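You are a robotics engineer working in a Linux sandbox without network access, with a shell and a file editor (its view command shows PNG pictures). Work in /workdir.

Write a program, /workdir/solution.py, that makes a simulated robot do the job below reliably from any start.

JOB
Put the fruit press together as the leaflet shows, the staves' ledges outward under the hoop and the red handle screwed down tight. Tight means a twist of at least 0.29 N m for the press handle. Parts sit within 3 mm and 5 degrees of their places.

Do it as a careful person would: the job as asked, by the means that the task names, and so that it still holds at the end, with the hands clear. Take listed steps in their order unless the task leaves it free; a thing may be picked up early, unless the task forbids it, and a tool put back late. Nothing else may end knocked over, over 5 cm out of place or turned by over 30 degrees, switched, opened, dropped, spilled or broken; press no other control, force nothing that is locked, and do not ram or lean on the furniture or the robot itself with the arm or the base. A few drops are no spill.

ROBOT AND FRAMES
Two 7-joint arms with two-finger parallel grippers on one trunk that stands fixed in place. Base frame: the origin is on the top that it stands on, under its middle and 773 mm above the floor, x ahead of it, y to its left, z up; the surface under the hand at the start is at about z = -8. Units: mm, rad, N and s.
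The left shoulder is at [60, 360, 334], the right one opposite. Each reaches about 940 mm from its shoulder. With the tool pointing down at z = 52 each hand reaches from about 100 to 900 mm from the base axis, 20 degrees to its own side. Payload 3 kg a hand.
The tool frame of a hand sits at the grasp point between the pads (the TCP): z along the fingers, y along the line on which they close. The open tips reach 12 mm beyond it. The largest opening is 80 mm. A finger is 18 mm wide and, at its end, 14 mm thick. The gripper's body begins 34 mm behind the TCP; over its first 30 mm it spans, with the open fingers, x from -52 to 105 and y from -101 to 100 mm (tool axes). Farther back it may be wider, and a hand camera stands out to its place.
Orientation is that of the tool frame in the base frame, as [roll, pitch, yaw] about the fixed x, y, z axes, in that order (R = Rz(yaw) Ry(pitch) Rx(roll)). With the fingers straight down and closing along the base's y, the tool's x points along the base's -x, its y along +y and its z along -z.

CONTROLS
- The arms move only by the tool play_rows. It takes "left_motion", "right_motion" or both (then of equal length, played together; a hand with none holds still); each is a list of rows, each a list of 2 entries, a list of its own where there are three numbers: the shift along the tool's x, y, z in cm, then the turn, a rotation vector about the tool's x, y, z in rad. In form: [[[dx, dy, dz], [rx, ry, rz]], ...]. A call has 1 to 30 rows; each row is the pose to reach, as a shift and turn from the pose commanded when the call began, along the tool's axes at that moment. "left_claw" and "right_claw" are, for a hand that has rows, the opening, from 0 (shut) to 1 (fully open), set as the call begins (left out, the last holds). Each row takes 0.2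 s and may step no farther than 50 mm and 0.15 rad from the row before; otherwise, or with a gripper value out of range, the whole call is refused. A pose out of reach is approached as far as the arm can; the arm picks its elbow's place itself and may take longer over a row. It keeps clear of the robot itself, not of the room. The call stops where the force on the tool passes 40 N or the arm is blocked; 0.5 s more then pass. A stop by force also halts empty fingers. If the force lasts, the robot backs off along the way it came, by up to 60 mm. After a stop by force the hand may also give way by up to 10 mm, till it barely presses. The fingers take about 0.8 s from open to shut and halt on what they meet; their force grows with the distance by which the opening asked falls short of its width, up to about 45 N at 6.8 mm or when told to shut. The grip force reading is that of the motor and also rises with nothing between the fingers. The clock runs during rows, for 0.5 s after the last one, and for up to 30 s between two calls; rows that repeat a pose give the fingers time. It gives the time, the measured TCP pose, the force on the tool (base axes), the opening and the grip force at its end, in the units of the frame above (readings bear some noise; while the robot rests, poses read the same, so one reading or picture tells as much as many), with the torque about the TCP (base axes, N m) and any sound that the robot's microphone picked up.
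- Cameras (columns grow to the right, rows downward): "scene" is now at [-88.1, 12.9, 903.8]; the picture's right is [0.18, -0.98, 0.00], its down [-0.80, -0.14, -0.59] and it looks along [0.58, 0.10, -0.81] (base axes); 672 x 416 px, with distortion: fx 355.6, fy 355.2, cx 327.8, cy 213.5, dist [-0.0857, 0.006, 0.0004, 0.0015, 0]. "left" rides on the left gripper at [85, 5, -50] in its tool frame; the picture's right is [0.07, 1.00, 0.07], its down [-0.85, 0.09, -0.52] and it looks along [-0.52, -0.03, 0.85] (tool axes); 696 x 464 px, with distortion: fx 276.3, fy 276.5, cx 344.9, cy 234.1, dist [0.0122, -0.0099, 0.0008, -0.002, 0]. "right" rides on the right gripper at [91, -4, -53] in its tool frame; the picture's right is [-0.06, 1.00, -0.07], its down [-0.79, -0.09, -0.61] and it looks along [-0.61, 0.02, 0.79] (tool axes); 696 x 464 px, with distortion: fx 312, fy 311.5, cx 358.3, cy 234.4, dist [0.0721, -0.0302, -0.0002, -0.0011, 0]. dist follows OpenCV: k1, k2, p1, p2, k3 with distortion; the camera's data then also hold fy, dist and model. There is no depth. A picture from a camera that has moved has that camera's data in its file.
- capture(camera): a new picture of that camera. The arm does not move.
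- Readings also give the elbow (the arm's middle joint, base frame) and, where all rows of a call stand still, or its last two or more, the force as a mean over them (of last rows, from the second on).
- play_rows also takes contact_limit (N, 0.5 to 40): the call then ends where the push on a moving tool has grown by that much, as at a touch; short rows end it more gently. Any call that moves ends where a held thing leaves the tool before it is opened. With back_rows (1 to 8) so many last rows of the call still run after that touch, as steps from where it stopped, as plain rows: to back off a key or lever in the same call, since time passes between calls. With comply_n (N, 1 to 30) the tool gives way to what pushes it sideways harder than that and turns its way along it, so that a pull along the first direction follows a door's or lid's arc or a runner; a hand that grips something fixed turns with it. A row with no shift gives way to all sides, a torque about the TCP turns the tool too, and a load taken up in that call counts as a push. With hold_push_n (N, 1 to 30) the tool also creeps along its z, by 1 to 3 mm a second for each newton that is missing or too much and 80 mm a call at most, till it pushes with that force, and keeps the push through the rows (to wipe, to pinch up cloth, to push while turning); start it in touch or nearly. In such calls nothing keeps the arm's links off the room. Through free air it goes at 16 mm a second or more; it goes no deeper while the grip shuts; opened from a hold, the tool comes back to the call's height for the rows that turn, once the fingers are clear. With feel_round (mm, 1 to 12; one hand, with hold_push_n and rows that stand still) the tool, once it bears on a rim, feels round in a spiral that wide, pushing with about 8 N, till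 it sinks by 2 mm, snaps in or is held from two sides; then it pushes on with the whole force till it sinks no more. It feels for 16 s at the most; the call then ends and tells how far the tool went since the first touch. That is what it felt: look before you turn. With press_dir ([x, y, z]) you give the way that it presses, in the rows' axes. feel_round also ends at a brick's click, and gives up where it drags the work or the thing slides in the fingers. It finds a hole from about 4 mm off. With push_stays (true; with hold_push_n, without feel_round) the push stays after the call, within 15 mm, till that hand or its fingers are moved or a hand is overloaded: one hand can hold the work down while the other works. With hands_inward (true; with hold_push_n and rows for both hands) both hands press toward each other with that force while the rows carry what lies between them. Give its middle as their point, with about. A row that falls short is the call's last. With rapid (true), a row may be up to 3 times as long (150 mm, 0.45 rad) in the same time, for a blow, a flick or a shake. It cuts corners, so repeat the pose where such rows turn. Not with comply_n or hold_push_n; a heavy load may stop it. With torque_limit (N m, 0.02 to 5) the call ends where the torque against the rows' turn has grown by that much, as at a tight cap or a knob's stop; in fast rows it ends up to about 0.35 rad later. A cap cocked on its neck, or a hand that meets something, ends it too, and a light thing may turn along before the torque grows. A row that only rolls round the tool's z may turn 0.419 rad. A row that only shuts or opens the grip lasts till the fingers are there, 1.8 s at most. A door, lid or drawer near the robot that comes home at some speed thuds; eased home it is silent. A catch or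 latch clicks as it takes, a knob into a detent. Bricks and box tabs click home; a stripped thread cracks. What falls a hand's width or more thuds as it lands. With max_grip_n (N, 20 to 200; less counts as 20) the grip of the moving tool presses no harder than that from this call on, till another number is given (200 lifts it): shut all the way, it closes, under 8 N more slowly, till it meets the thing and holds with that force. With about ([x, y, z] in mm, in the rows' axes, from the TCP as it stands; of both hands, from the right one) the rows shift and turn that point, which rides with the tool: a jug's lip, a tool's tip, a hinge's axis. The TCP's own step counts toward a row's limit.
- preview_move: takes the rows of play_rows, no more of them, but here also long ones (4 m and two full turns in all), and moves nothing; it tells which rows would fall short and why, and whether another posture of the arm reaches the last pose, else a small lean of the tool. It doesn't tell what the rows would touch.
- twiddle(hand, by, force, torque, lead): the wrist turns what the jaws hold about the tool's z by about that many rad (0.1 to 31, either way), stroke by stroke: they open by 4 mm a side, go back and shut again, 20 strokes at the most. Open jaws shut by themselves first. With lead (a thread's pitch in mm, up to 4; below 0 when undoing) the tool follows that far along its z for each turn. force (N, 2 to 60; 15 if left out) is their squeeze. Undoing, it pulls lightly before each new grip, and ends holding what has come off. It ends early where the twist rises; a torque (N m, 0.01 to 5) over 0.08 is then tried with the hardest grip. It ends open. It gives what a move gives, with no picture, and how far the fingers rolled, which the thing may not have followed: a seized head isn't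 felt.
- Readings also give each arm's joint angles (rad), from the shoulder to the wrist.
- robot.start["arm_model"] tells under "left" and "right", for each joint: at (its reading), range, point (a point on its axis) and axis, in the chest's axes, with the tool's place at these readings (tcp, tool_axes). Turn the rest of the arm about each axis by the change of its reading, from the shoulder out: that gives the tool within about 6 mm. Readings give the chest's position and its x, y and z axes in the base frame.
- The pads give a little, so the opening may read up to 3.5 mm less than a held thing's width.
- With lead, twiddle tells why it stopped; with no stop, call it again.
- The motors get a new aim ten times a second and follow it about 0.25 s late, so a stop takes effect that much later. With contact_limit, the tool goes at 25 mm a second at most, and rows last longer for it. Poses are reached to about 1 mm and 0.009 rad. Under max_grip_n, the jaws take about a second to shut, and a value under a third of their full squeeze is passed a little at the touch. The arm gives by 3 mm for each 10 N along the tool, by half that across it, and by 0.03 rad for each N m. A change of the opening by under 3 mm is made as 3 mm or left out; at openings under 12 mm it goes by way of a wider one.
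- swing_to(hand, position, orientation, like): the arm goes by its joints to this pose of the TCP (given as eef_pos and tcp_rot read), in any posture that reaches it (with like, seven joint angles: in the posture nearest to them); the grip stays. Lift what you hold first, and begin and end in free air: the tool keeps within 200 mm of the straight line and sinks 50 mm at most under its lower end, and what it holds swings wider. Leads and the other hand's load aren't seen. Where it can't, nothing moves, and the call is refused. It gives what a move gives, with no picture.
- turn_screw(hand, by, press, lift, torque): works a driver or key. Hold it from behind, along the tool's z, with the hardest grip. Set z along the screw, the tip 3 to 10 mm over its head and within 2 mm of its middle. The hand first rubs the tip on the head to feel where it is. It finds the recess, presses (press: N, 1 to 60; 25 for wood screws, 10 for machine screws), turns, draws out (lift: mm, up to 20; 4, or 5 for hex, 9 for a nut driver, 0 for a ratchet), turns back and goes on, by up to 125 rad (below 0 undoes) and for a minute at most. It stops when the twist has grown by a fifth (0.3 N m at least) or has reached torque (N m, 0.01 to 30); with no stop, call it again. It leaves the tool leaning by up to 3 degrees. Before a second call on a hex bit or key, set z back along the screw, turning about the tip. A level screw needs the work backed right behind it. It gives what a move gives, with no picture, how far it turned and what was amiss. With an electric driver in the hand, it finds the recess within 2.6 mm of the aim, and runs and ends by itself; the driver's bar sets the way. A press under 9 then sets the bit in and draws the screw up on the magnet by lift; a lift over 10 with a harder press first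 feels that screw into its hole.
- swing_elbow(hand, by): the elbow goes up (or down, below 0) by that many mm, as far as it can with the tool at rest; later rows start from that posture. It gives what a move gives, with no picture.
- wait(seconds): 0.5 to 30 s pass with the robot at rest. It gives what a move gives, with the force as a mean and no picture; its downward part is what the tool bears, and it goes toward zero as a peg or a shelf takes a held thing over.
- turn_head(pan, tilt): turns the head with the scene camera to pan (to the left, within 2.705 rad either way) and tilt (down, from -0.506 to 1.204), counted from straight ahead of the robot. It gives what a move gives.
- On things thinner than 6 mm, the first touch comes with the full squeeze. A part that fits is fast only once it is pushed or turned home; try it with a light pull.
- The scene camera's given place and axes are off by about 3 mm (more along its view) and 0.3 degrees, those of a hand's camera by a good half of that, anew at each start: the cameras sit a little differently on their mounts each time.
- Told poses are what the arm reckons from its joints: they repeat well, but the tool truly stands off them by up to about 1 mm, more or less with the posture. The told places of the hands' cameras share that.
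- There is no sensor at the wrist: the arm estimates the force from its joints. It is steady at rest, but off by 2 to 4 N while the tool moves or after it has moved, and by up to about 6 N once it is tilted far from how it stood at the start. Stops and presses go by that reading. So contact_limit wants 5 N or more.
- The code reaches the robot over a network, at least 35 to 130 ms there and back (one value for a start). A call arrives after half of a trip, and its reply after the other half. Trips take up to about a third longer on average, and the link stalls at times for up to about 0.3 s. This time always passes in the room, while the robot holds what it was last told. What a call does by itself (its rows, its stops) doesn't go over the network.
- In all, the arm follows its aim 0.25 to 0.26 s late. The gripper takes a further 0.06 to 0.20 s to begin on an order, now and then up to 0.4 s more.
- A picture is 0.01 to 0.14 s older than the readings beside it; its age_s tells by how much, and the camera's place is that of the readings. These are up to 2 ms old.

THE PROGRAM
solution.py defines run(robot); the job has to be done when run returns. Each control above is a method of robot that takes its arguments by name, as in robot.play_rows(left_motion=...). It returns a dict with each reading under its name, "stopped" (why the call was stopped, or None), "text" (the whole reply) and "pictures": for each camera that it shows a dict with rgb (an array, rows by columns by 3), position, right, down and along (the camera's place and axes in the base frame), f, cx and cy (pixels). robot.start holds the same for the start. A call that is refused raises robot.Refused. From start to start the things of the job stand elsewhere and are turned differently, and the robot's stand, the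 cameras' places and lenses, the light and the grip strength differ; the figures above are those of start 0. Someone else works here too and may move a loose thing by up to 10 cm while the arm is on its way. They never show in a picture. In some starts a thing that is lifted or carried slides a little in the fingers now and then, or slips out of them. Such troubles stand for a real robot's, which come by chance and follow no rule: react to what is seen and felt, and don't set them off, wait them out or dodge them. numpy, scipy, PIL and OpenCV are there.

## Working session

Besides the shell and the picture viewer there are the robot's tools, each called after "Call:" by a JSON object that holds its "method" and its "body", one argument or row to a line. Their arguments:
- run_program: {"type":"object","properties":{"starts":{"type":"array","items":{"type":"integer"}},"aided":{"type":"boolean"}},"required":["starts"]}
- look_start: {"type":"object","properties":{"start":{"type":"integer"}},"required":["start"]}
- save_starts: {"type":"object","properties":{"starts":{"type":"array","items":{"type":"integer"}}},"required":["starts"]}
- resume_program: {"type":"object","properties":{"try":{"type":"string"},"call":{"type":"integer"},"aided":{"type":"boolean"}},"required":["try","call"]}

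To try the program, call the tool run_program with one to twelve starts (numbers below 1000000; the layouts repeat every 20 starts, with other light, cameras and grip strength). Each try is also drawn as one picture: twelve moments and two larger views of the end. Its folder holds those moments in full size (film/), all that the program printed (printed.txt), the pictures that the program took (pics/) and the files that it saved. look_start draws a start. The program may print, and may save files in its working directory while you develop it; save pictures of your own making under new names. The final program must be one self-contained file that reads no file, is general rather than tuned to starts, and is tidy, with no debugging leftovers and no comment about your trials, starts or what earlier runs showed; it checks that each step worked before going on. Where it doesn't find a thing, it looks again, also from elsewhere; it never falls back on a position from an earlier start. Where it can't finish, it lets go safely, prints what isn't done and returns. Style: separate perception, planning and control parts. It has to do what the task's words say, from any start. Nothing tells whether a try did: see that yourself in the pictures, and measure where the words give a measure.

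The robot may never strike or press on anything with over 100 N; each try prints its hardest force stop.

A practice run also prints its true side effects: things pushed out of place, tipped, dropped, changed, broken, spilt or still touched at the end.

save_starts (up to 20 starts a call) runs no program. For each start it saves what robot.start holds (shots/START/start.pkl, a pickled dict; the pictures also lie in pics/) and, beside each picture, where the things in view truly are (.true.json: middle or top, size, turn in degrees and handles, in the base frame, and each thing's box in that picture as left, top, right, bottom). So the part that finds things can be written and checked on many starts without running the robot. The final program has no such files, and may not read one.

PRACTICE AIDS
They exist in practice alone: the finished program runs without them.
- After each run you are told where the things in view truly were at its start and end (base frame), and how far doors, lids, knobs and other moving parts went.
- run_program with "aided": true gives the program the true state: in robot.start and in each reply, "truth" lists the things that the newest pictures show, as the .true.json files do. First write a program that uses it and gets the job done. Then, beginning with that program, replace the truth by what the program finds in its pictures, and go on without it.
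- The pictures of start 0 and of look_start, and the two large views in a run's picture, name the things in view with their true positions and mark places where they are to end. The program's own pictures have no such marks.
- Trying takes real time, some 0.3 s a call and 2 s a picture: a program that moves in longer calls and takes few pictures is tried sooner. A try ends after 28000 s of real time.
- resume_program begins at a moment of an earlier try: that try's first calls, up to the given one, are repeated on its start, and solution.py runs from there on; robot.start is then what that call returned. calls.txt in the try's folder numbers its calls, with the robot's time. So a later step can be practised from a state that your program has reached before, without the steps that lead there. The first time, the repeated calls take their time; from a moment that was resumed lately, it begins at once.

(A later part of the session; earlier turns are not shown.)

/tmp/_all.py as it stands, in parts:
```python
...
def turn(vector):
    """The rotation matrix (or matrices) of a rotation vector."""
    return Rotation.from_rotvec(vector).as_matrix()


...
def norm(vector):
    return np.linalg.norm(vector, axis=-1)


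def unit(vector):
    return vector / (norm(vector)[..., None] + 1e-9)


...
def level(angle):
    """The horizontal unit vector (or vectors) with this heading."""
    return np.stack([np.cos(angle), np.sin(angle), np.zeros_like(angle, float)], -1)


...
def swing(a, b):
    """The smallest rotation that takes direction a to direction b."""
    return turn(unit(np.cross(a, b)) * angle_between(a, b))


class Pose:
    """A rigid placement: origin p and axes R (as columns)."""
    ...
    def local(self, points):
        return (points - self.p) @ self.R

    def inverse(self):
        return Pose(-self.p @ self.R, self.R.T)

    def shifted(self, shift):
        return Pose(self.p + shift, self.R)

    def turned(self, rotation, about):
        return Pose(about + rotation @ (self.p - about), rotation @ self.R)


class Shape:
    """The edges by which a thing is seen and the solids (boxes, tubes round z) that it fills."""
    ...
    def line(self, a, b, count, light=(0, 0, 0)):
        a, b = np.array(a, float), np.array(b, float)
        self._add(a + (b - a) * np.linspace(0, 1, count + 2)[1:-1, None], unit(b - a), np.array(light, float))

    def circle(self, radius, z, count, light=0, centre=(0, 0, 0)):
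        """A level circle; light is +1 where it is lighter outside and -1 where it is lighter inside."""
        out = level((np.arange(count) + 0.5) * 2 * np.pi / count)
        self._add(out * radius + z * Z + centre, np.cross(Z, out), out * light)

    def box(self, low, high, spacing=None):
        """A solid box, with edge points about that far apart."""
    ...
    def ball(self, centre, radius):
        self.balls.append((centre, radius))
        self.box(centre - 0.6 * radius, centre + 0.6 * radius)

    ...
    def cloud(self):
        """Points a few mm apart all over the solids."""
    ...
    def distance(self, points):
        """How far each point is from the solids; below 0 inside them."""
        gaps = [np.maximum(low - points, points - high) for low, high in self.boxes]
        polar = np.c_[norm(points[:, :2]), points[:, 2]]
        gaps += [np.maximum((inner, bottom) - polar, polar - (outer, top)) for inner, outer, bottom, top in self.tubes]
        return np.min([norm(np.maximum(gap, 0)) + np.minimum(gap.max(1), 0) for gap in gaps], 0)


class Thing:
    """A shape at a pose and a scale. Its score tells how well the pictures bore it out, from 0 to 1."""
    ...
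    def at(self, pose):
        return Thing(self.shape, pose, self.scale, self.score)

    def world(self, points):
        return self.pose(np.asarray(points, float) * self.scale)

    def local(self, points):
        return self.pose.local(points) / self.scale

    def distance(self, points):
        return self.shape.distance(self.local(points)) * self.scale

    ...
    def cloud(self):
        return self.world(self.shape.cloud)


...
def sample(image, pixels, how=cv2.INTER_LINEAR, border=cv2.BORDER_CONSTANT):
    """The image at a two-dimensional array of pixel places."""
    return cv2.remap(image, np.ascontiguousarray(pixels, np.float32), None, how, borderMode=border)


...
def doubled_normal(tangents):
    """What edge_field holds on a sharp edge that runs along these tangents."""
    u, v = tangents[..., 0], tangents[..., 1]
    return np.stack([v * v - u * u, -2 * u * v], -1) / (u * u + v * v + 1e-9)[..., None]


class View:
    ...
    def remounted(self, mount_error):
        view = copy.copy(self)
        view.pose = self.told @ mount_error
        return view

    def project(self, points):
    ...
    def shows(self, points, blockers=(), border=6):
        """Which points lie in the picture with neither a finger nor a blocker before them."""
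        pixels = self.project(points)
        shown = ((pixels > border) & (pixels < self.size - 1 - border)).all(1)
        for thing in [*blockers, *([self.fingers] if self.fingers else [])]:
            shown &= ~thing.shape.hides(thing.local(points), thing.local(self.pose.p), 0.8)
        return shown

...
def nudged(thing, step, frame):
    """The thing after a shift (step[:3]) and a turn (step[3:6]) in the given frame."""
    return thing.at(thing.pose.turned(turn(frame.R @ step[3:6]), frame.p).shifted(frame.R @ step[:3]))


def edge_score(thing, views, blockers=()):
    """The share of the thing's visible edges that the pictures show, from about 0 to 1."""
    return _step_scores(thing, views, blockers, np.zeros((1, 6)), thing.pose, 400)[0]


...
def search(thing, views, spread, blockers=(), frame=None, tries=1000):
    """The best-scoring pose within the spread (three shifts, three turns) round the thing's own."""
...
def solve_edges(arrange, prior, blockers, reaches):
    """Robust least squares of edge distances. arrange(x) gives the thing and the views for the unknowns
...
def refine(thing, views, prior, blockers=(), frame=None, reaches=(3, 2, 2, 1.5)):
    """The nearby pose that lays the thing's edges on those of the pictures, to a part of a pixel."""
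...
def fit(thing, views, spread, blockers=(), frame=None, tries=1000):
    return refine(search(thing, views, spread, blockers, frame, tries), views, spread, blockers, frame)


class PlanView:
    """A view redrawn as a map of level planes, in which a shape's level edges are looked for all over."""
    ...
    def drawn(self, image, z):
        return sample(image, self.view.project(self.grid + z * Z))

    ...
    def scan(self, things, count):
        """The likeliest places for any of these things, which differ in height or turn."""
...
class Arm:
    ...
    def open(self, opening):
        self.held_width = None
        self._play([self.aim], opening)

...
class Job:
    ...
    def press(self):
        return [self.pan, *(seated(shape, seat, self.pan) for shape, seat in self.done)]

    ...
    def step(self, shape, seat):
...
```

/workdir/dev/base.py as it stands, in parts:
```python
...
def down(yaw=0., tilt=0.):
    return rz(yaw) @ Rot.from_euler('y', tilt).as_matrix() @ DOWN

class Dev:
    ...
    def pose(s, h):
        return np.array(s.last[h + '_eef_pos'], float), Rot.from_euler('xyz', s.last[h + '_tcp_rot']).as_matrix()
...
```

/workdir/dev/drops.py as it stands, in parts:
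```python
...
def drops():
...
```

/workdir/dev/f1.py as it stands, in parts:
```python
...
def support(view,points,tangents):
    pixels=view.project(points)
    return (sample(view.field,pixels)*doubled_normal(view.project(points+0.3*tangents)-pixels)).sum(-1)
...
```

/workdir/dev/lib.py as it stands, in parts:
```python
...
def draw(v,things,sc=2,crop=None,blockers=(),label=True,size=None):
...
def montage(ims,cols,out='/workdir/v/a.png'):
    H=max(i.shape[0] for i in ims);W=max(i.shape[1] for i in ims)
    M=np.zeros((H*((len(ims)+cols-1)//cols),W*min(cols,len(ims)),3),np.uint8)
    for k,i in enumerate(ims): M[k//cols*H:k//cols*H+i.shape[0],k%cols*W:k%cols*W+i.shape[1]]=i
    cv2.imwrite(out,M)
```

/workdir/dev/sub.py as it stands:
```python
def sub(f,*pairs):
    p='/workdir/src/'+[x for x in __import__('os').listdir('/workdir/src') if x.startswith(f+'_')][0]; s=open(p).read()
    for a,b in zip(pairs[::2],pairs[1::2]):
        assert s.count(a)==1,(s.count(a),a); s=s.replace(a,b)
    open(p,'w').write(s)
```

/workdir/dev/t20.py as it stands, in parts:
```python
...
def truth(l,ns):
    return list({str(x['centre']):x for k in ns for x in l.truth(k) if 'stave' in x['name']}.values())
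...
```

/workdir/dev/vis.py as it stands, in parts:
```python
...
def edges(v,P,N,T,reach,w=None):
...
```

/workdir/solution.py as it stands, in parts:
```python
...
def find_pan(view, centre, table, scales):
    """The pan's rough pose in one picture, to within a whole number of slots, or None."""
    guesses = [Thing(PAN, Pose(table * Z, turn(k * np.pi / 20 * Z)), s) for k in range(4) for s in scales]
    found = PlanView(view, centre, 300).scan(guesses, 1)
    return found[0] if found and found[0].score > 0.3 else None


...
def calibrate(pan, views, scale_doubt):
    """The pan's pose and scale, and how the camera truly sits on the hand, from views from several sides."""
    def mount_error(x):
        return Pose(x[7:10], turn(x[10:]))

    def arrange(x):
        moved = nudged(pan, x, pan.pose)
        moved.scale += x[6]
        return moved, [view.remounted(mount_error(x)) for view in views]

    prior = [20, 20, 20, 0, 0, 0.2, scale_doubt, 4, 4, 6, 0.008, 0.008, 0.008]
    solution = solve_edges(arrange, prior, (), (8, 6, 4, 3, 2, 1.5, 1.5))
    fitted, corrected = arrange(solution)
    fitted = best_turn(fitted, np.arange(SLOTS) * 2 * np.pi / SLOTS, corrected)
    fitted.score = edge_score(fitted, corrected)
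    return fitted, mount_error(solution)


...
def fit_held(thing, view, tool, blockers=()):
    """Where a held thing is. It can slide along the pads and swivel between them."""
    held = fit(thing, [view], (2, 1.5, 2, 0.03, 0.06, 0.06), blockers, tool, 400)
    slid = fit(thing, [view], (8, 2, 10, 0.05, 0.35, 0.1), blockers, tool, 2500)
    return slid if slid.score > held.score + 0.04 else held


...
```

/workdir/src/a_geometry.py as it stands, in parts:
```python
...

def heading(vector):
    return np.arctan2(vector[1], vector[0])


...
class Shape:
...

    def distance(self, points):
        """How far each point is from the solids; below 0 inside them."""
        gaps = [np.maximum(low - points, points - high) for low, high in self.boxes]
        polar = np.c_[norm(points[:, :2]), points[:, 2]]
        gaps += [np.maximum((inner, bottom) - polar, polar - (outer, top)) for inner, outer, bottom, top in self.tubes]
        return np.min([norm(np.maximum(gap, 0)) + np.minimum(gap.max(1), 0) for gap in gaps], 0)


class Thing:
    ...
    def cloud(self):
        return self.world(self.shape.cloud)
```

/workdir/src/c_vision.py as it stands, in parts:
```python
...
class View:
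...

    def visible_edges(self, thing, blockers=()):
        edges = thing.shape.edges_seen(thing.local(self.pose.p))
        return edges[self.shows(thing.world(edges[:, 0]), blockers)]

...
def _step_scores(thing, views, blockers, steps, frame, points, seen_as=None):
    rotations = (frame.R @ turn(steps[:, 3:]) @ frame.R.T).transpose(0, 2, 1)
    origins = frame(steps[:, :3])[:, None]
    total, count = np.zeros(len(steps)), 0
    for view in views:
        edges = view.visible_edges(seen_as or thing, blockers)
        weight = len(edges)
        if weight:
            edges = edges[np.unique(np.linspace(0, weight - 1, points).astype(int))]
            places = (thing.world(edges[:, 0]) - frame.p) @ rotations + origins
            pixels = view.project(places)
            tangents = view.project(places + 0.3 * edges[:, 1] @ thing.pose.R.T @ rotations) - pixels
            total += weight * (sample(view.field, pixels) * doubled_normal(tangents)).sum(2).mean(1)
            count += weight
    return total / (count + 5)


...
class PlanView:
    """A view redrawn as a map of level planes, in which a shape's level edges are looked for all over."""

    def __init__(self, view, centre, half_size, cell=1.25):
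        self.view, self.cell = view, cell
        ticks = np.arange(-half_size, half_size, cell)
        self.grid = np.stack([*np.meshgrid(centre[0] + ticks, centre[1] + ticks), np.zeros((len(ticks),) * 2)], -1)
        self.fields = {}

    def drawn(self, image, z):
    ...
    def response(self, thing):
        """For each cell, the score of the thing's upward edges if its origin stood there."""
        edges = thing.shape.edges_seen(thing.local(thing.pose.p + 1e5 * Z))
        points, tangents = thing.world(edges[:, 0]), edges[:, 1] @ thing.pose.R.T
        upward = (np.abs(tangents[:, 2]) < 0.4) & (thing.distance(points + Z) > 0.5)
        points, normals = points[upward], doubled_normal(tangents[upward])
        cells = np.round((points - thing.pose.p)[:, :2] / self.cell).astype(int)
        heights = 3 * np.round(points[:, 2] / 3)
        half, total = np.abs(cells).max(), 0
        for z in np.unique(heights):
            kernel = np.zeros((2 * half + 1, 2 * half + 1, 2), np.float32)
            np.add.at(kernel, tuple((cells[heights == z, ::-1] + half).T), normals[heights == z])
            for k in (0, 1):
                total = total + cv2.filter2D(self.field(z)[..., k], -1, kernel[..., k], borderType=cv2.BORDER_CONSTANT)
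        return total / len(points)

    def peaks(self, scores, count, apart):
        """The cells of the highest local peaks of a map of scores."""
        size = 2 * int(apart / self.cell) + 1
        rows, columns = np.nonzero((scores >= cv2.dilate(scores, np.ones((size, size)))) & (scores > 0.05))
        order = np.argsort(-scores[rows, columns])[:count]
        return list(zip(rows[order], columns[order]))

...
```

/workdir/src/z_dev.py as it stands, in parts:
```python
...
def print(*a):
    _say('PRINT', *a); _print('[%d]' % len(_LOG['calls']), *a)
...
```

```bash
cd /workdir; cp -r src /workdir/src_v018; cat > src/b_shapes.py <<'E'
# The parts at scale 1, each with z up from its underside. The pan's x points to the spout, a stave's x
# to its ledge, the hoop's x to a lug and the handle's x along a wing.
FLOOR, RING_TOP, SPINDLE_TOP = 13.0, 30.0, 161.0
SLOTS, SLOT_RADIUS = 10, 52.0
LEDGE_TOP = 60.0
MAT = 8.0
THREAD_PITCH = 1.5


def slot_frame(index):
    """Where a stave stands in the pan, counted to the left from the spout."""
    axes = turn((index + 0.5) * 2 * np.pi / SLOTS * Z)
    return Pose(SLOT_RADIUS * axes[:, 0] + FLOOR * Z, axes)


def pan_shape():
    pan = Shape("pan", SPINDLE_TOP, 100.0)
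    for index, side in itertools.product(range(SLOTS), (-1, 1)):
        slot, z = slot_frame(index), RING_TOP - FLOOR
        pan.line(slot([4.82 * side, -13.3, z]), slot([4.82 * side, 13.3, z]), 5, side * slot.x)
        pan.line(slot([-4.82, 13.3 * side, z]), slot([4.82, 13.3 * side, z]), 2, side * slot.y)
    pan.circle(41.9, RING_TOP, 40, 1)
    pan.circle(64.0, RING_TOP, 70, -1)
    pan.circle(83.8, 28, 70, 1)
    pan.circle(87.9, 28, 70)
    for y in (-14.6, -11.3, 11.3, 14.6):
        pan.line((88, y, 23.3), (100, y, 23.3), 4)
        pan.line((100, y, 10.4), (100, y, 23.3), 2)
    pan.line((100, -14, 10.4), (100, 14, 10.4), 6)
    for tube in ((0, 87.9, 0, FLOOR), (41.9, 64, 0, RING_TOP), (83.8, 87.9, 0, 28), (0, 5, 0, SPINDLE_TOP)):
        pan.tube(*tube)
    return pan


def slat_shape(name):
    """A stave without its ledge."""
    slat = Shape(name, 90.0, 15.0)
    slat.box((-4.4, -12.95, 0), (4.4, 12.95, 85))
    slat.box((-4.4, -11.1, 0), (4.4, 11.1, 90))
    for side in (-1, 1):
        for z in (0, 90):
            slat.line((4.4 * side, -11.1, z), (4.4 * side, 11.1, z), 10)
        for x in (-4.4, 4.4):
            slat.line((x, 12.95 * side, 1), (x, 12.95 * side, 86), 22)
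        slat.line((-4.4, 11.1 * side, 90), (4.4, 11.1 * side, 90), 2)
    return slat


def stave_shape():
    stave = slat_shape("stave")
    root, tip, bottom, top = 4.4, 9.6, 52.6, 59.5
    stave.box((0, -7, bottom), (tip, 7, top))
    for side in (-1, 1):
        for x in (root, tip):
            stave.line((x, 7 * side, bottom), (x, 7 * side, top), 1, side * Y)
        for z in (bottom, top):
            stave.line((root, 7 * side, z), (tip, 7 * side, z), 1, side * Y)
    for x in (root, tip):
        stave.line((x, -7, bottom), (x, 7, bottom), 4, -Z)
    stave.line((root, -7, top), (root, 7, top), 4, Z)
    return stave


def round_shape(name, hole, *steps):
    """A part that goes on the spindle: its hole's radius, then radius, bottom and top of each step."""
    part = Shape(name, steps[-1][2], steps[0][0])
    for radius, bottom, top in steps:
        part.tube(hole, radius, bottom, top, int(16 + radius))
    part.circle(hole, steps[0][1], 16)
    part.circle(hole, part.height, 16)
    return part


def handle_shape():
    handle = round_shape("handle", 5.25, (13.65, 0, 18))
    handle.radius = 32.6
    for side in (-1, 1):
        handle.ball(np.array([24.9 * side, 0, 10.7]), 7.7)
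    handle.box((-24.9, -5, 5.7), (24.9, 5, 15.7))
    return handle


def hoop_shape():
    hoop = Shape("hoop", 14.0, 83.8)
    hoop.tube(59.7, 62.4, 0, 14, 70)
    for z in (0, 14):
        hoop.circle(59.7, z, 70)
    for side in (-1, 1):
        hoop.box((61.4 * side, -5.9, 0.6), (83.8 * side, 5.9, 13), 3)
    return hoop


def holder_shape():
    """One of the low frames on the staves' mat."""
    holder = Shape("holder", 12.0, 19.0)
    for side in (-1, 1):
        holder.box((5 * side, -19, 0), (10.1 * side, 19, 12))
        holder.box((-10.1, 13.8 * side, 0), (10.1, 19 * side, 12))
        for x, y, light in ((5, 13.8, side), (10.1, 19, 0)):
            holder.line((x * side, -y, 12), (x * side, y, 12), 9, light * X)
            holder.line((-x, y * side, 12), (x, y * side, 12), 4, light * Y)
    return holder


def finger_shape(opening):
    """The two fingers and the palm in the tool frame."""
    fingers = Shape("fingers")
    fingers.box((-24, -101, -100), (24, 101, -34))
    for side in (-1, 1):
        inner = side * opening / 2
        for half_width, thickness, back, front in ((9, 14, -6, 12), (10, 21, -20, -6), (11, 27, -36, -20)):
            fingers.box((-half_width, inner, back), (half_width, inner + side * thickness, front))
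    return fingers


def hand_shape(opening):
    """Fingers, palm, connector, camera and wrist in the tool frame."""
    hand = finger_shape(opening)
    hand.box((-52, -18, -100), (0, 18, -42))
    hand.box((0, -30, -100), (108, 30, -42))
    hand.tube(0, 55, -260, -100)
    return hand


PAN, STAVE, SLAT = pan_shape(), stave_shape(), slat_shape("slat")
HOOP, HANDLE, HOLDER = hoop_shape(), handle_shape(), holder_shape()
DRAIN = round_shape("drain plate", 5.65, (40, 0, 4), (10.75, 4, 62))
PLATE = round_shape("pressing plate", 5.6, (45, 2.8, 11.8), (17.8, 11.8, 30))
BLOCK = round_shape("block", 7.4, (24.55, 0, 14))
WASHER = round_shape("washer", 6.7, (14.5, 0, 8))


E
cat > src/d_finding.py <<'E'
# ======================================================================================================
# Perception: finding the things of the job
# ======================================================================================================

def best_first(things):
    return sorted(things, key=lambda thing: -thing.score)


def without_doubles(things, known=()):
    """The things, best first, but for those that fill much the same room as a better or a known one."""
    kept = []
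    for thing in best_first(things):
        if all((other.distance(thing.cloud) < 2).mean() < 0.35 for other in [*known, *kept]):
            kept.append(thing)
    return kept


def find_pan(view, centre, scales):
    """The pan's rough pose in one picture, to within a whole number of slots, or None."""
    guesses = [Thing(PAN, Pose(centre[2] * Z, turn(k * np.pi / 20 * Z)), s) for k in range(4) for s in scales]
    found = PlanView(view, centre, 300).scan(guesses, 1)
    return found[0] if found and found[0].score > 0.2 else None


def best_turn(thing, angles, views, blockers=(), riders=()):
    """The turn about its own axis that shows a nearly round thing's spout, lugs or wings, and its riders
    (shapes with their seats on it)."""
    def score(turned):
        return sum(edge_score(part, views, blockers) for part in [turned, *(turned.rider(*r) for r in riders)])
    return max((thing.at(thing.pose @ Pose(R=turn(angle * Z))) for angle in angles), key=score)


def calibrate(pan, views, scale_doubt):
    """The pan's pose and scale, and how the camera truly sits on the hand, from views from several sides."""
    def mount_error(x):
        return Pose(x[7:10], turn(x[10:]))

    def arrange(x):
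        moved = nudged(pan, x, pan.pose)
        moved.scale += x[6]
        return moved, [view.remounted(mount_error(x)) for view in views]

    prior = [20, 20, 20, 0, 0, 0.2, scale_doubt, 4, 4, 6, 0.008, 0.008, 0.008]
    solution = solve_edges(arrange, prior, (), (8, 6, 4, 3, 2, 1.5, 1.5))
    fitted, corrected = arrange(solution)
    fitted = best_turn(fitted, np.arange(SLOTS) * 2 * np.pi / SLOTS, corrected)
    fitted.score = min(edge_score(fitted, [view]) for view in corrected)
    return fitted, mount_error(solution)


def ledge_darkness(stave, views, blockers=()):
    """How much darker than the wood the ledge is, from 0 to 1, in each view that it is turned to."""
    ledge = stave.world([[7.2, -2.5, 56], [7.2, 2.5, 56]])
    wood = stave.world([[0, 0, z] for z in (30, 44, 72, 78, 84)])
    blockers = [Thing(SLAT, stave.pose, stave.scale), *blockers]
    return [1 - view.colours(ledge)[:, 0].max() / (np.median(view.colours(wood)[:, 0]) + 1)
            for view in views if view.shows(ledge, blockers).all()]


def with_ledge_found(stave, views, blockers=(), trust=0.0):
    """The stave turned the way round that puts its ledge on the dark spot; the given way starts with that
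    trust. A ledge that cannot be seen lies underneath and props up its end."""
    def evidence(way):
        darkness = np.clip(ledge_darkness(way, views, blockers) or [0.15], 0, 0.55)
        return darkness.mean() + 0.05 * way.pose.z[2] + trust * (way is stave)
    flipped = [stave.at(stave.pose.turned(turn(np.pi * axis), stave.middle)) for axis in stave.pose.R.T]
    return max([stave, *flipped], key=evidence)


def find_standing_staves(views, pan, centre, blockers):
    """Upright staves on the mat whose ledges face the cameras: each dark spot is tried as a ledge."""
    foot = pan.pose.p[2] + MAT * pan.scale
    tried, found = [], []
    for view in views:
        plan = PlanView(view, centre, 290)
        red = plan.drawn(view.toned, foot + (LEDGE_TOP - 2) * pan.scale)[..., 0]
        disc = cv2.getStructuringElement(cv2.MORPH_ELLIPSE, (15, 15))
        dark = cv2.morphologyEx(cv2.GaussianBlur(red, (0, 0), 1.2), cv2.MORPH_BLACKHAT, disc) / 100
        for cell in plan.peaks(cv2.GaussianBlur(dark, (0, 0), 2) * (cv2.erode(red, disc) > 0), 45, 8):
            spot = plan.grid[cell] + foot * Z
            if apart(spot, pan.pose.p) > 95 * pan.scale and all(apart(spot, other) > 3 for other in tried):
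                tried.append(spot)
                guess = Thing(STAVE, Pose(spot - 7 * X), pan.scale)
                guess = search(guess, views, (5, 4, 2, 0, 0, 0.9), blockers, Pose(spot), 400)
                if guess.score > 0.25 and max(ledge_darkness(guess, views), default=0) > 0.45:
                    found.append(guess)
    staves = []
    for guess in best_first(found):
        if all(apart(guess.middle, stave.middle) > 12 for stave in staves):
            stave = refine(guess, views, (3, 3, 3, 0, 0, 0.2), [*blockers, *staves])
            if stave.score > 0.42:
                staves.append(stave)
    return staves


def straight_edges(views, centre, radius):
    """Straight edges in space, up to a stave's length, as frames with z along them and their lengths. The
    ends of each line in a picture are tried at all heights against the other pictures; best first."""
    heights = centre[2] + np.array(list(itertools.product(np.arange(0, 130, 2.5), repeat=2)))
    found = []
    for view in views:
        for sight in view.lines():
            ends = view.pose.p + sight * ((heights - view.pose.p[2]) / sight[:, 2])[..., None]
            lengths = norm(ends[:, 1] - ends[:, 0])
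            ends = ends[(lengths > 40) & (lengths < 95) & (apart(ends.mean(1), centre) < radius)]
            if len(ends) and sight[:, 2].max() < -0.3:
                spans = ends[:, 1:] - ends[:, :1]
                points = ends[:, :1] + spans * np.linspace(0.05, 0.95, 8)[:, None]
                scores = np.mean([other.support(points, unit(spans)).mean(1).clip(0) ** 2
                                  for other in views if other is not view], 0)
                best = np.argmax(scores)
                frame, length = Pose(ends[best].mean(0), swing(Z, spans[best, 0])), norm(spans[best, 0])
                beyond = frame(np.outer((-1, 1), 95 - length / 2 + np.arange(0, 24, 4))[..., None] * Z)
                runs_on = np.mean([other.support(beyond, frame.z).mean(1) for other in views], 0).max()
                if scores[best] > 0.15 and runs_on < 0.45:
                    found.append((scores[best] * length, frame, length))
    return [edge[1:] for edge in sorted(found, key=lambda edge: -edge[0])]


def find_toppled(shape, views, pan, centre, radius, blockers):
    """Staves or the drain plate, however they lie: each is rolled round and slid along the straight edges."""
    long_edge = pan.scale * np.array((4.4, 12.95, 45) if shape is STAVE else (11.2, 0, 33))
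    tried, found = [], []
    for frame, length in straight_edges(views, centre, radius):
        ends = frame(np.outer((-0.4, 0.4), length * Z))
        explained = any(thing.distance(ends).max() < 4 for thing in [*blockers, *found])
        repeated = any((np.abs(other.local(ends)) < (2, 2, 60)).all() for other in tried)
        if explained or repeated or len(tried) >= 50:
            continue
        tried.append(frame)
        spread = (0, 0, abs(shape.height * pan.scale - length) / 2 + 5, 0, 0, np.pi)
        guesses = [Thing(shape, frame @ Pose(R=turn(flip * X)) @ Pose(-long_edge), pan.scale) for flip in (0, np.pi)]
        part = best_first(search(guess, views, spread, (), frame, 500) for guess in guesses)[0]
        for _ in range(2):
            if part.score > 0.2:
                part = fit(part, views, (3, 3, 6, 0.08, 0.08, 0.2), blockers, Pose(part.middle, part.pose.R), 400)
        if part.score > 0.5 and part.lowest > centre[2] - 3:
            found.append(part)
    return without_doubles(found, blockers)


def find_fallen_staves(views, pan, centre, radius, blockers):
    found = find_toppled(STAVE, views, pan, centre, radius, blockers)
    staves = []
    for index, stave in enumerate(found):
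        others = [*blockers, *found[:index]]
        staves.append(refine(with_ledge_found(stave, views, others), views, (1, 1, 1, 0.03, 0.03, 0.1), others))
    return [stave for stave in staves if stave.score > 0.54 and has_own_colour(stave, views)]


def has_own_colour(thing, views):
    """Tells a stave from a stretch of a mat's rim, and the red handle from the yellow washer."""
    if thing.shape is STAVE:
        strips = [thing.world([[0, y, z] for z in (10, 25, 40, 70, 82)]) for y in (-9, 0, 9)]
        colours = np.array([np.median(view.colours(strip), 0) for view in views for strip in strips])
        return np.mean(colours[:, 0] > 1.1 * colours[:, 2]) > 0.7
    if thing.shape not in (HANDLE, WASHER):
        return True
    probes = thing.world(10 * level(np.arange(8) * np.pi / 4) + thing.shape.height * Z)
    colours = np.concatenate([view.colours(probes)[view.shows(probes)] for view in views])
    if not len(colours):
        return False
    red, green, blue = np.median(colours, 0)
    yellow = green - blue > 0.27 * (red - blue)
    return min(green, blue) < 0.75 * red and yellow == (thing.shape is WASHER)


def find_flat_parts(shape, plans, pan, blockers, heights=(6,)):
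    """The parts of this shape that lie about level at about these heights, but not on the spindle."""
    views, table = [plan.view for plan in plans], pan.pose.p[2]
    turns = np.arange(12) * np.pi / 12 if shape in (HOOP, HANDLE, HOLDER) else [0.0]
    count = 14 if shape is HOLDER else 5 + len(heights)
    guesses = [Thing(shape, Pose((table + z) * Z, turn(a * Z)), pan.scale) for a in turns for z in heights]
    tried, found = [], []
    for spot in best_first(spot for plan in plans for spot in plan.scan(guesses, count)):
        free = apart(spot.pose.p, pan.pose.p) > (12 if spot.pose.p[2] > table + 10 else 90)
        if free and len(tried) < count and all(norm(spot.pose.p - other) > 10 for other in tried):
            tried.append(spot.pose.p)
            tilt = 0 if shape is HOLDER else 0.3
            part = fit(spot, views, (8, 8, 9, tilt, tilt, 0.2 * (len(turns) > 1)), blockers)
            if part.score > 0.3 and shape in (HOOP, HANDLE):
                part = best_turn(part, np.arange(48) * np.pi / 48, views, blockers)
                part = refine(part, views, (2, 2, 2, 0.05, 0.05, 0.1), blockers)
            if part.score > 0.42 and part.lowest > table - 6 and has_own_colour(part, views):
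                found.append(part)
    return without_doubles(found)


def fit_held(thing, views, tool, blockers=()):
    """Where a held thing is. It can slide along the pads and swivel between them."""
    held = fit(thing, views, (2, 1.5, 2, 0.03, 0.06, 0.06), blockers, tool, 400)
    slid = fit(thing, views, (8, 2, 10, 0.05, 0.35, 0.1), blockers, tool, 2500)
    return slid if slid.score > held.score + 0.04 else held


def fit_offered(stave, views, giver):
    """Where a stave is that the giver's fingers took as it lay; it may also have rolled between them."""
    stave = fit(stave, views, (4, 4, 8, 0.15, 0.15, 0.6), [giver], Pose(stave.middle, stave.pose.R), 4000)
    return fit_held(with_ledge_found(stave, views, [giver], 0.2), views, giver.pose, [giver])


def fit_seated(goal, views, blockers):
    """Where a part is that was put on the press. It may have caught on its way down."""
    tilt = 0.14 if goal.shape in (HOOP, PLATE) else 0.06
    turning = 1.6 if goal.shape is HANDLE else 0.15 * (goal.shape in (STAVE, HOOP))
    home = fit(goal, views, (1, 1, 2, 0.03, 0.03, turning), blockers, tries=500)
    high = fit(goal.at(goal.pose.shifted(7 * Z)), views, (1.5, 1.5, 7, tilt, tilt, turning), blockers, tries=1500)
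    return high if high.score > home.score + 0.03 else home


E
cd dev; python3 - <<'E'
from sub import sub
sub('a','''def heading(vector):''','''def apart(a, b):
    """The distance of two places as seen from above."""
    return norm((a - b)[..., :2])


def heading(vector):''',
'''    def distance(self, points):
        return self.shape.distance(self.local(points)) * self.scale
''','''    def distance(self, points):
        return self.shape.distance(self.local(points)) * self.scale

    def rider(self, shape, seat):
        """A thing of that shape at a seat that is given in this thing's frame."""
        return Thing(shape, Pose(self.world(seat.p), self.pose.R @ seat.R), self.scale)
''',
'''        return self.world(self.shape.cloud)
''','''        return self.world(self.shape.cloud)

    @property
    def lowest(self):
        return self.cloud[:, 2].min()
''')
sub('c','''    def visible_edges(self, thing, blockers=()):''','''    def support(self, points, tangents):
        """How well the picture shows edges at a two-dimensional array of points, from -1 to 1."""
        pixels = self.project(points)
        return (sample(self.field, pixels) * doubled_normal(self.project(points + 0.3 * tangents) - pixels)).sum(2)

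    def lines(self):
        """The longer straight lines in brightness or hue, each as the two sight rays to its ends."""
        red, green, blue = cv2.split(self.toned)
        detector = cv2.createLineSegmentDetector(cv2.LSD_REFINE_NONE)
        for grey in (1.4 * (green - 385), 68 + 2 * (red - blue), 128 + 3 * (green - blue)):
            lines = detector.detect(grey.clip(0, 255).astype(np.uint8))[0]
            for ends in [] if lines is None else lines.reshape(-1, 2, 2):
                if norm(ends[1] - ends[0]) > 28:
                    flat = cv2.undistortPoints((ends - self.centre) / self.focal, np.eye(3), np.array(self.dist))
                    yield np.c_[flat[:, 0], (1, 1)] @ self.pose.R.T

    def visible_edges(self, thing, blockers=()):''',
'''            pixels = view.project(places)
            tangents = view.project(places + 0.3 * edges[:, 1] @ thing.pose.R.T @ rotations) - pixels
            total += weight * (sample(view.field, pixels) * doubled_normal(tangents)).sum(2).mean(1)
''','''            total += weight * view.support(places, edges[:, 1] @ thing.pose.R.T @ rotations).mean(1)
''',
'def peaks(self, scores, count, apart):','def peaks(self, scores, count, spacing):','int(apart / self.cell)','int(spacing / self.cell)')
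E
cat > t26.py <<'E'
from drops import *
from multiprocessing import Pool
cv2.setNumThreads(1)
D=list(drops())
def one(i):
    l,s,spot,ns,pan=D[i]
    key={'drain plate':'drain','pressing plate':'pressing','washer':'ring'}.get(s.name,s.name)
    TT=list({str(x['centre']):x for k in ns for x in l.truth(k) if key in x['name']}.values())
    V=[l.view(n) for n in ns]; c=np.r_[spot[:2],pan.pose.p[2]]; t=time.time(); P=[PlanView(v,c,230) for v in V]
    if s is STAVE: F=find_fallen_staves(V,pan,c,180,[pan]); H=find_flat_parts(HOLDER,P[::2],pan,[pan,*F],(8,))
    else:
        H=[]; F=find_flat_parts(s,P,pan,[pan],(6,20,34))
        if s is DRAIN: F=without_doubles(F+find_toppled(s,V,pan,c,180,[pan]))
    e=[min([norm(g.middle-x['centre']) for x in TT]+[999]) for g in F]
    miss=[(x['tilt'],round(norm((x['centre']-c)[:2]))) for x in TT if all(norm(g.middle-x['centre'])>(6 if s is STAVE else 25) for g in F) and norm((x['centre']-c)[:2])<150]
    return '%d %s %.0fs '%(i,s.name[:5],time.time()-t)+' '.join('%.2f'%g.score+('/%.0f/t%.0f'%(d,np.degrees(g.tilt)))*int(d>6) for g,d in zip(F,e))+(' MISS %s'%miss)*bool(miss)+' H%d'%len(H)
if __name__=='__main__':
    print('\n'.join(Pool(2).map(one,[i for i,d in enumerate(D) if eval(sys.argv[1])],1)))
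E
export OMP_NUM_THREADS=1 OPENBLAS_NUM_THREADS=1; python3 t26.py "d[1] is not STAVE or i%2"
```

```text
0 drain 11s 0.82 H0
1 hoop 3s 0.78 H0
2 press 1s 0.71 H0
3 block 1s 0.75 0.67 H0
4 handl 4s 0.75/999/t1 H0
5 stave 16s 0.78 0.69 0.72 0.68 0.68 0.57 MISS [(0, 73)] H5
7 stave 16s 0.77 0.75 0.57 H4
9 stave 16s 0.81 0.81 0.86 0.73 0.74 MISS [(0, 118)] H7
11 drain 10s 0.79 H0
12 hoop 3s 0.69 H0
13 block 1s 0.76 0.73 H0
14 handl 4s 0.75/999/t2 H0
15 drain 11s 0.80 H0
17 stave 16s 0.86 0.85 0.77 0.73 0.78 0.63 0.62 H7
19 stave 16s 0.90 0.86 0.86 0.75 0.69 0.63 0.64 H7
21 stave 17s 0.88 0.86 0.86 0.80 0.77 0.74 0.90 0.67 H7
23 stave 16s 0.89 0.89 0.87 0.88 0.83 MISS [(90, 58)] H3
25 stave 18s 0.90 0.82 0.82 0.92 0.91 0.84 0.82 0.88 H10
26 drain 10s 0.77 H0
27 hoop 4s 0.68 H0
28 press 1s  MISS [(138, 74)] H0
29 block 1s 0.76 0.63 H0
30 handl 4s 0.78/999/t0 H0
31 drain 10s  MISS [(110, 119)] H0
33 stave 17s 0.79 0.77 0.75 0.74 0.70 0.68 H5
35 stave 18s 0.83 0.74 0.77 0.71 0.70 0.73 0.69 H12
37 stave 18s 0.87 0.75 0.77 0.76 0.81 0.73 MISS [(84, 43)] H9
39 stave 18s 0.83 0.81 0.81 0.72 0.88 H2
41 stave 18s 0.82 0.78 0.81 0.86 0.75 0.70 0.78 0.77 MISS [(85, 146)] H10
42 drain 9s 0.79 H0
43 hoop 4s 0.71 H0
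44 press 1s 0.74 H0
45 block 1s 0.69 0.68 H0
46 washe 1s 0.78/999/t1 H0
47 handl 4s 0.72/999/t4 H0
48 drain 8s  MISS [(117, 86)] H0
49 stave 17s 0.73 0.70 0.68 0.62 MISS [(0, 75), (0, 87)] H6
51 stave 18s 0.82 0.73 0.62 0.65 0.65 0.61 MISS [(0, 142), (79, 25)] H6
53 stave 18s 0.87 0.86 0.85 0.89 0.69 0.61 0.62 0.56/8/t1 MISS [(0, 141), (0, 119), (75, 115)] H9
55 stave 18s 0.79 0.87 0.66 0.66 0.71 0.64 0.77 MISS [(90, 135), (90, 88)] H9
57 stave 18s 0.85 0.81 0.79 0.88 0.82 0.68 0.72/12/t90 0.80 MISS [(90, 59), (81, 30), (90, 66)] H10
```

```bash
cd /workdir/dev; cat > t27.py <<'E'
from t26 import *
ims=[]
for i in (31,48):
    l,s,spot,ns,pan=D[i]; V=[l.view(n) for n in ns]; c=np.r_[spot[:2],pan.pose.p[2]]
    x=np.array([x['centre'] for k in ns for x in l.truth(k) if 'drain' in x['name']][0],float)
    E=straight_edges(V,c,180); N=[(k,f,n) for k,(f,n) in enumerate(E) if norm(f.p-x)<40]
    print(x,[(k,(f.p-x).round(),f.z,round(n)) for k,f,n in N[:4]])
    for v in V:
        p=v.project(x); ims.append(draw(v,[f(np.outer(np.linspace(-.5,.5,20),n*Z)) for k,f,n in N[:4]],crop=(p[0]-70,p[1]-70,p[0]+70,p[1]+70),size=280))
montage(ims,4)
E
python3 t27.py
```

```text
[510. 270.  18.] [(129, array([-20.,   2.,  18.]), array([-0.14, -0.75,  0.64]), 62), (217, array([-9.,  7., 24.]), array([ 0.15, -0.63,  0.76]), 63), (237, array([-4., 14., 13.]), array([ 0.46, -0.45,  0.77]), 59), (241, array([-12.,   6.,  20.]), array([-0.13, -0.74,  0.66]), 60)]
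[578.  65.  18.] [(119, array([ 7.,  2., 10.]), array([-0.46, -0.33,  0.83]), 58), (130, array([34., 19., 10.]), array([ 0.57,  0.17, -0.81]), 65), (134, array([23.,  8., 10.]), array([ 0.62,  0.07, -0.79]), 54), (150, array([-10., -28.,   8.]), array([ 0.52, -0.05, -0.85]), 53)]
```

View /workdir/v/a.png

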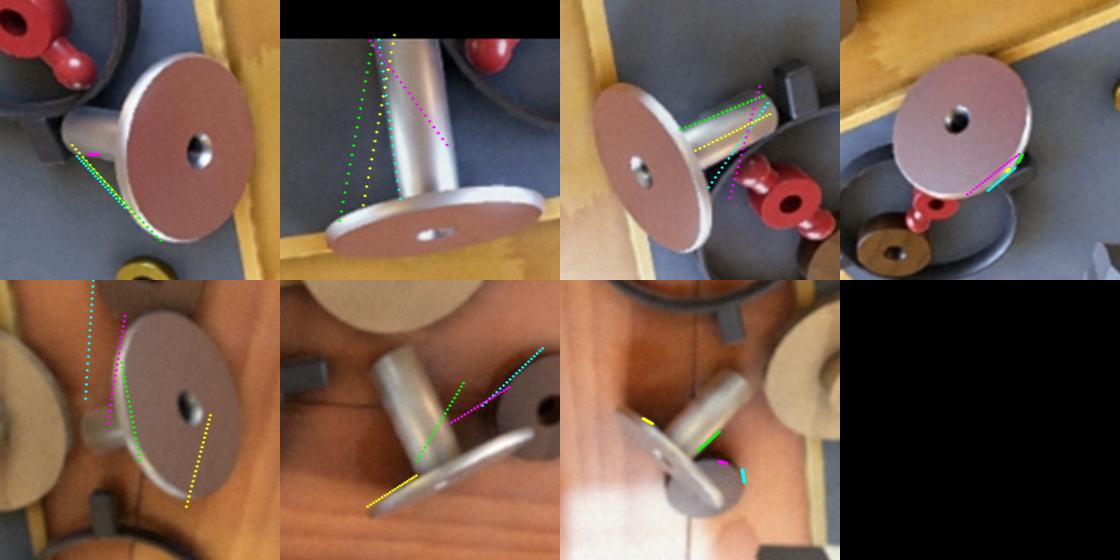

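```bash
cd /workdir/dev; python3 - <<'E'
from sub import sub
s=open('/workdir/src/d_finding.py').read()
a=s[s.index('def find_toppled'):s.index('def has_own_colour')]
b=s[s.index('def find_flat_parts'):s.index('def fit_held')]
sub('d',a,'''def find_any_staves(views, pan, centre, radius, blockers):
    """Staves however they lie: a slat is rolled round and slid along each straight edge."""
    long_edge = Pose(pan.scale * np.array([4.4, 12.95, 45]))
    tried, found = [], []
    for frame, length in straight_edges(views, centre, radius):
        ends = frame(np.outer((-0.4, 0.4), length * Z))
        explained = any(thing.distance(ends).max() < 4 for thing in [*blockers, *found])
        repeated = any((np.abs(other.local(ends)) < (2, 2, 60)).all() for other in tried)
        if explained or repeated or len(tried) >= 70:
            continue
        tried.append(frame)
        spread = (0, 0, abs(STAVE.height * pan.scale - length) / 2 + 5, 0, 0, np.pi)
        poses = [frame @ Pose(R=turn(flip * X)) @ long_edge.inverse() for flip in (0, np.pi)]
        stave = best_first(search(Thing(STAVE, pose, pan.scale), views, spread, (), frame, 500) for pose in poses)[0]
        for _ in range(2):
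            if stave.score > 0.28:
                stave = fit(stave, views, (3, 3, 10, 0.06, 0.06, 0.2), blockers, stave.centred, 500)
        if stave.score > 0.5 and stave.lowest > centre[2] - 3 and has_own_colour(stave, views):
            found.append(stave)
    staves = []
    for stave in without_doubles(found, blockers):
        others = [*blockers, *staves]
        staves.append(refine(with_ledge_found(stave, views, others), views, (1, 1, 1, 0.03, 0.03, 0.1), others))
    return [stave for stave in staves if stave.score > 0.54]


''',b,'''def find_parts(shape, plans, pan, blockers, heights=(6,), tilt=0.0):
    """The parts of this shape that lie at about these heights and this tilt, but not on the spindle."""
    views, table = [plan.view for plan in plans], pan.pose.p[2]
    turns = np.arange(24 if tilt else 12 if shape in (HOOP, HANDLE, HOLDER) else 1) * np.pi / 12
    count, wobble = (14, 0.0) if shape is HOLDER else (5 + len(heights), 0.3)
    lying = Thing(shape, Pose(R=turn(tilt * Y)), pan.scale)
    guesses = [lying.at(Pose((table + z - lying.lowest) * Z, turn(a * Z)) @ lying.pose) for a in turns for z in heights]
    tried, found = [], []
    for spot in best_first(spot for plan in plans for spot in plan.scan(guesses, count)):
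        free = apart(spot.pose.p, pan.pose.p) > (12 if spot.lowest > table + 10 else 90)
        if free and len(tried) < count and all(norm(spot.pose.p - other) > 10 for other in tried):
            tried.append(spot.pose.p)
            part = fit(spot, views, (8, 8, 9, wobble, wobble, 0.2 * (len(turns) > 1)), blockers)
            if part.score > 0.3 and shape in (HOOP, HANDLE):
                part = best_turn(part, np.arange(48) * np.pi / 48, views, blockers)
                part = refine(part, views, (2, 2, 2, 0.05, 0.05, 0.1), blockers)
            if part.score > 0.42 and part.lowest > table - 6 and has_own_colour(part, views):
                found.append(part)
    return without_doubles(found)


''','[giver], Pose(stave.middle, stave.pose.R), 4000)','[giver], stave.centred, 4000)')
sub('a','''    @property
    def top(self):''','''    @property
    def centred(self):
        return Pose(self.middle, self.pose.R)

    @property
    def top(self):''')
sub('c','''        upward = (np.abs(tangents[:, 2]) < 0.4) & (thing.distance(points + Z) > 0.5)
        points, normals = points[upward], doubled_normal(tangents[upward])
''','''        upward = (np.abs(tangents[:, 2]) < 0.95) & (thing.distance(points + Z) > 0.3)
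        points, normals = points[upward], doubled_normal(tangents - tangents[:, 2:] * self.sight / self.sight[2])[upward]
''','self.view, self.cell = view, cell','self.view, self.cell, self.sight = view, cell, centre - view.pose.p',"a shape's level edges","a shape's upward edges")
E
sed -i 's/find_flat_parts/find_parts/g; s/find_fallen_staves/find_any_staves/; s/if s is DRAIN: F=.*/F=F or find_parts(s,P,pan,[pan],(5,),2.0)/' t26.py;  python3 t26.py "i in (31,48,28,0,1,2,4,46,23,37,57)"
```

```text
0 drain 1s 0.81 H0
1 hoop 3s 0.78 H0
2 press 1s 0.71 H0
4 handl 4s 0.75/999/t1 H0
23 stave 19s 0.89 0.89 0.87 0.88 0.84 MISS [(90, 58)] H3
28 press 38s  MISS [(138, 74)] H0
31 drain 14s 0.66 H0
37 stave 21s 0.87 0.75 0.77 0.76 0.81 0.73 MISS [(84, 43)] H9
46 washe 1s 0.78/999/t1 H0
48 drain 10s 0.56 H0
57 stave 20s 0.85 0.81 0.79 0.89 0.82 0.68 0.72/12/t90 0.80 MISS [(90, 59), (81, 30), (90, 66)] H10
```

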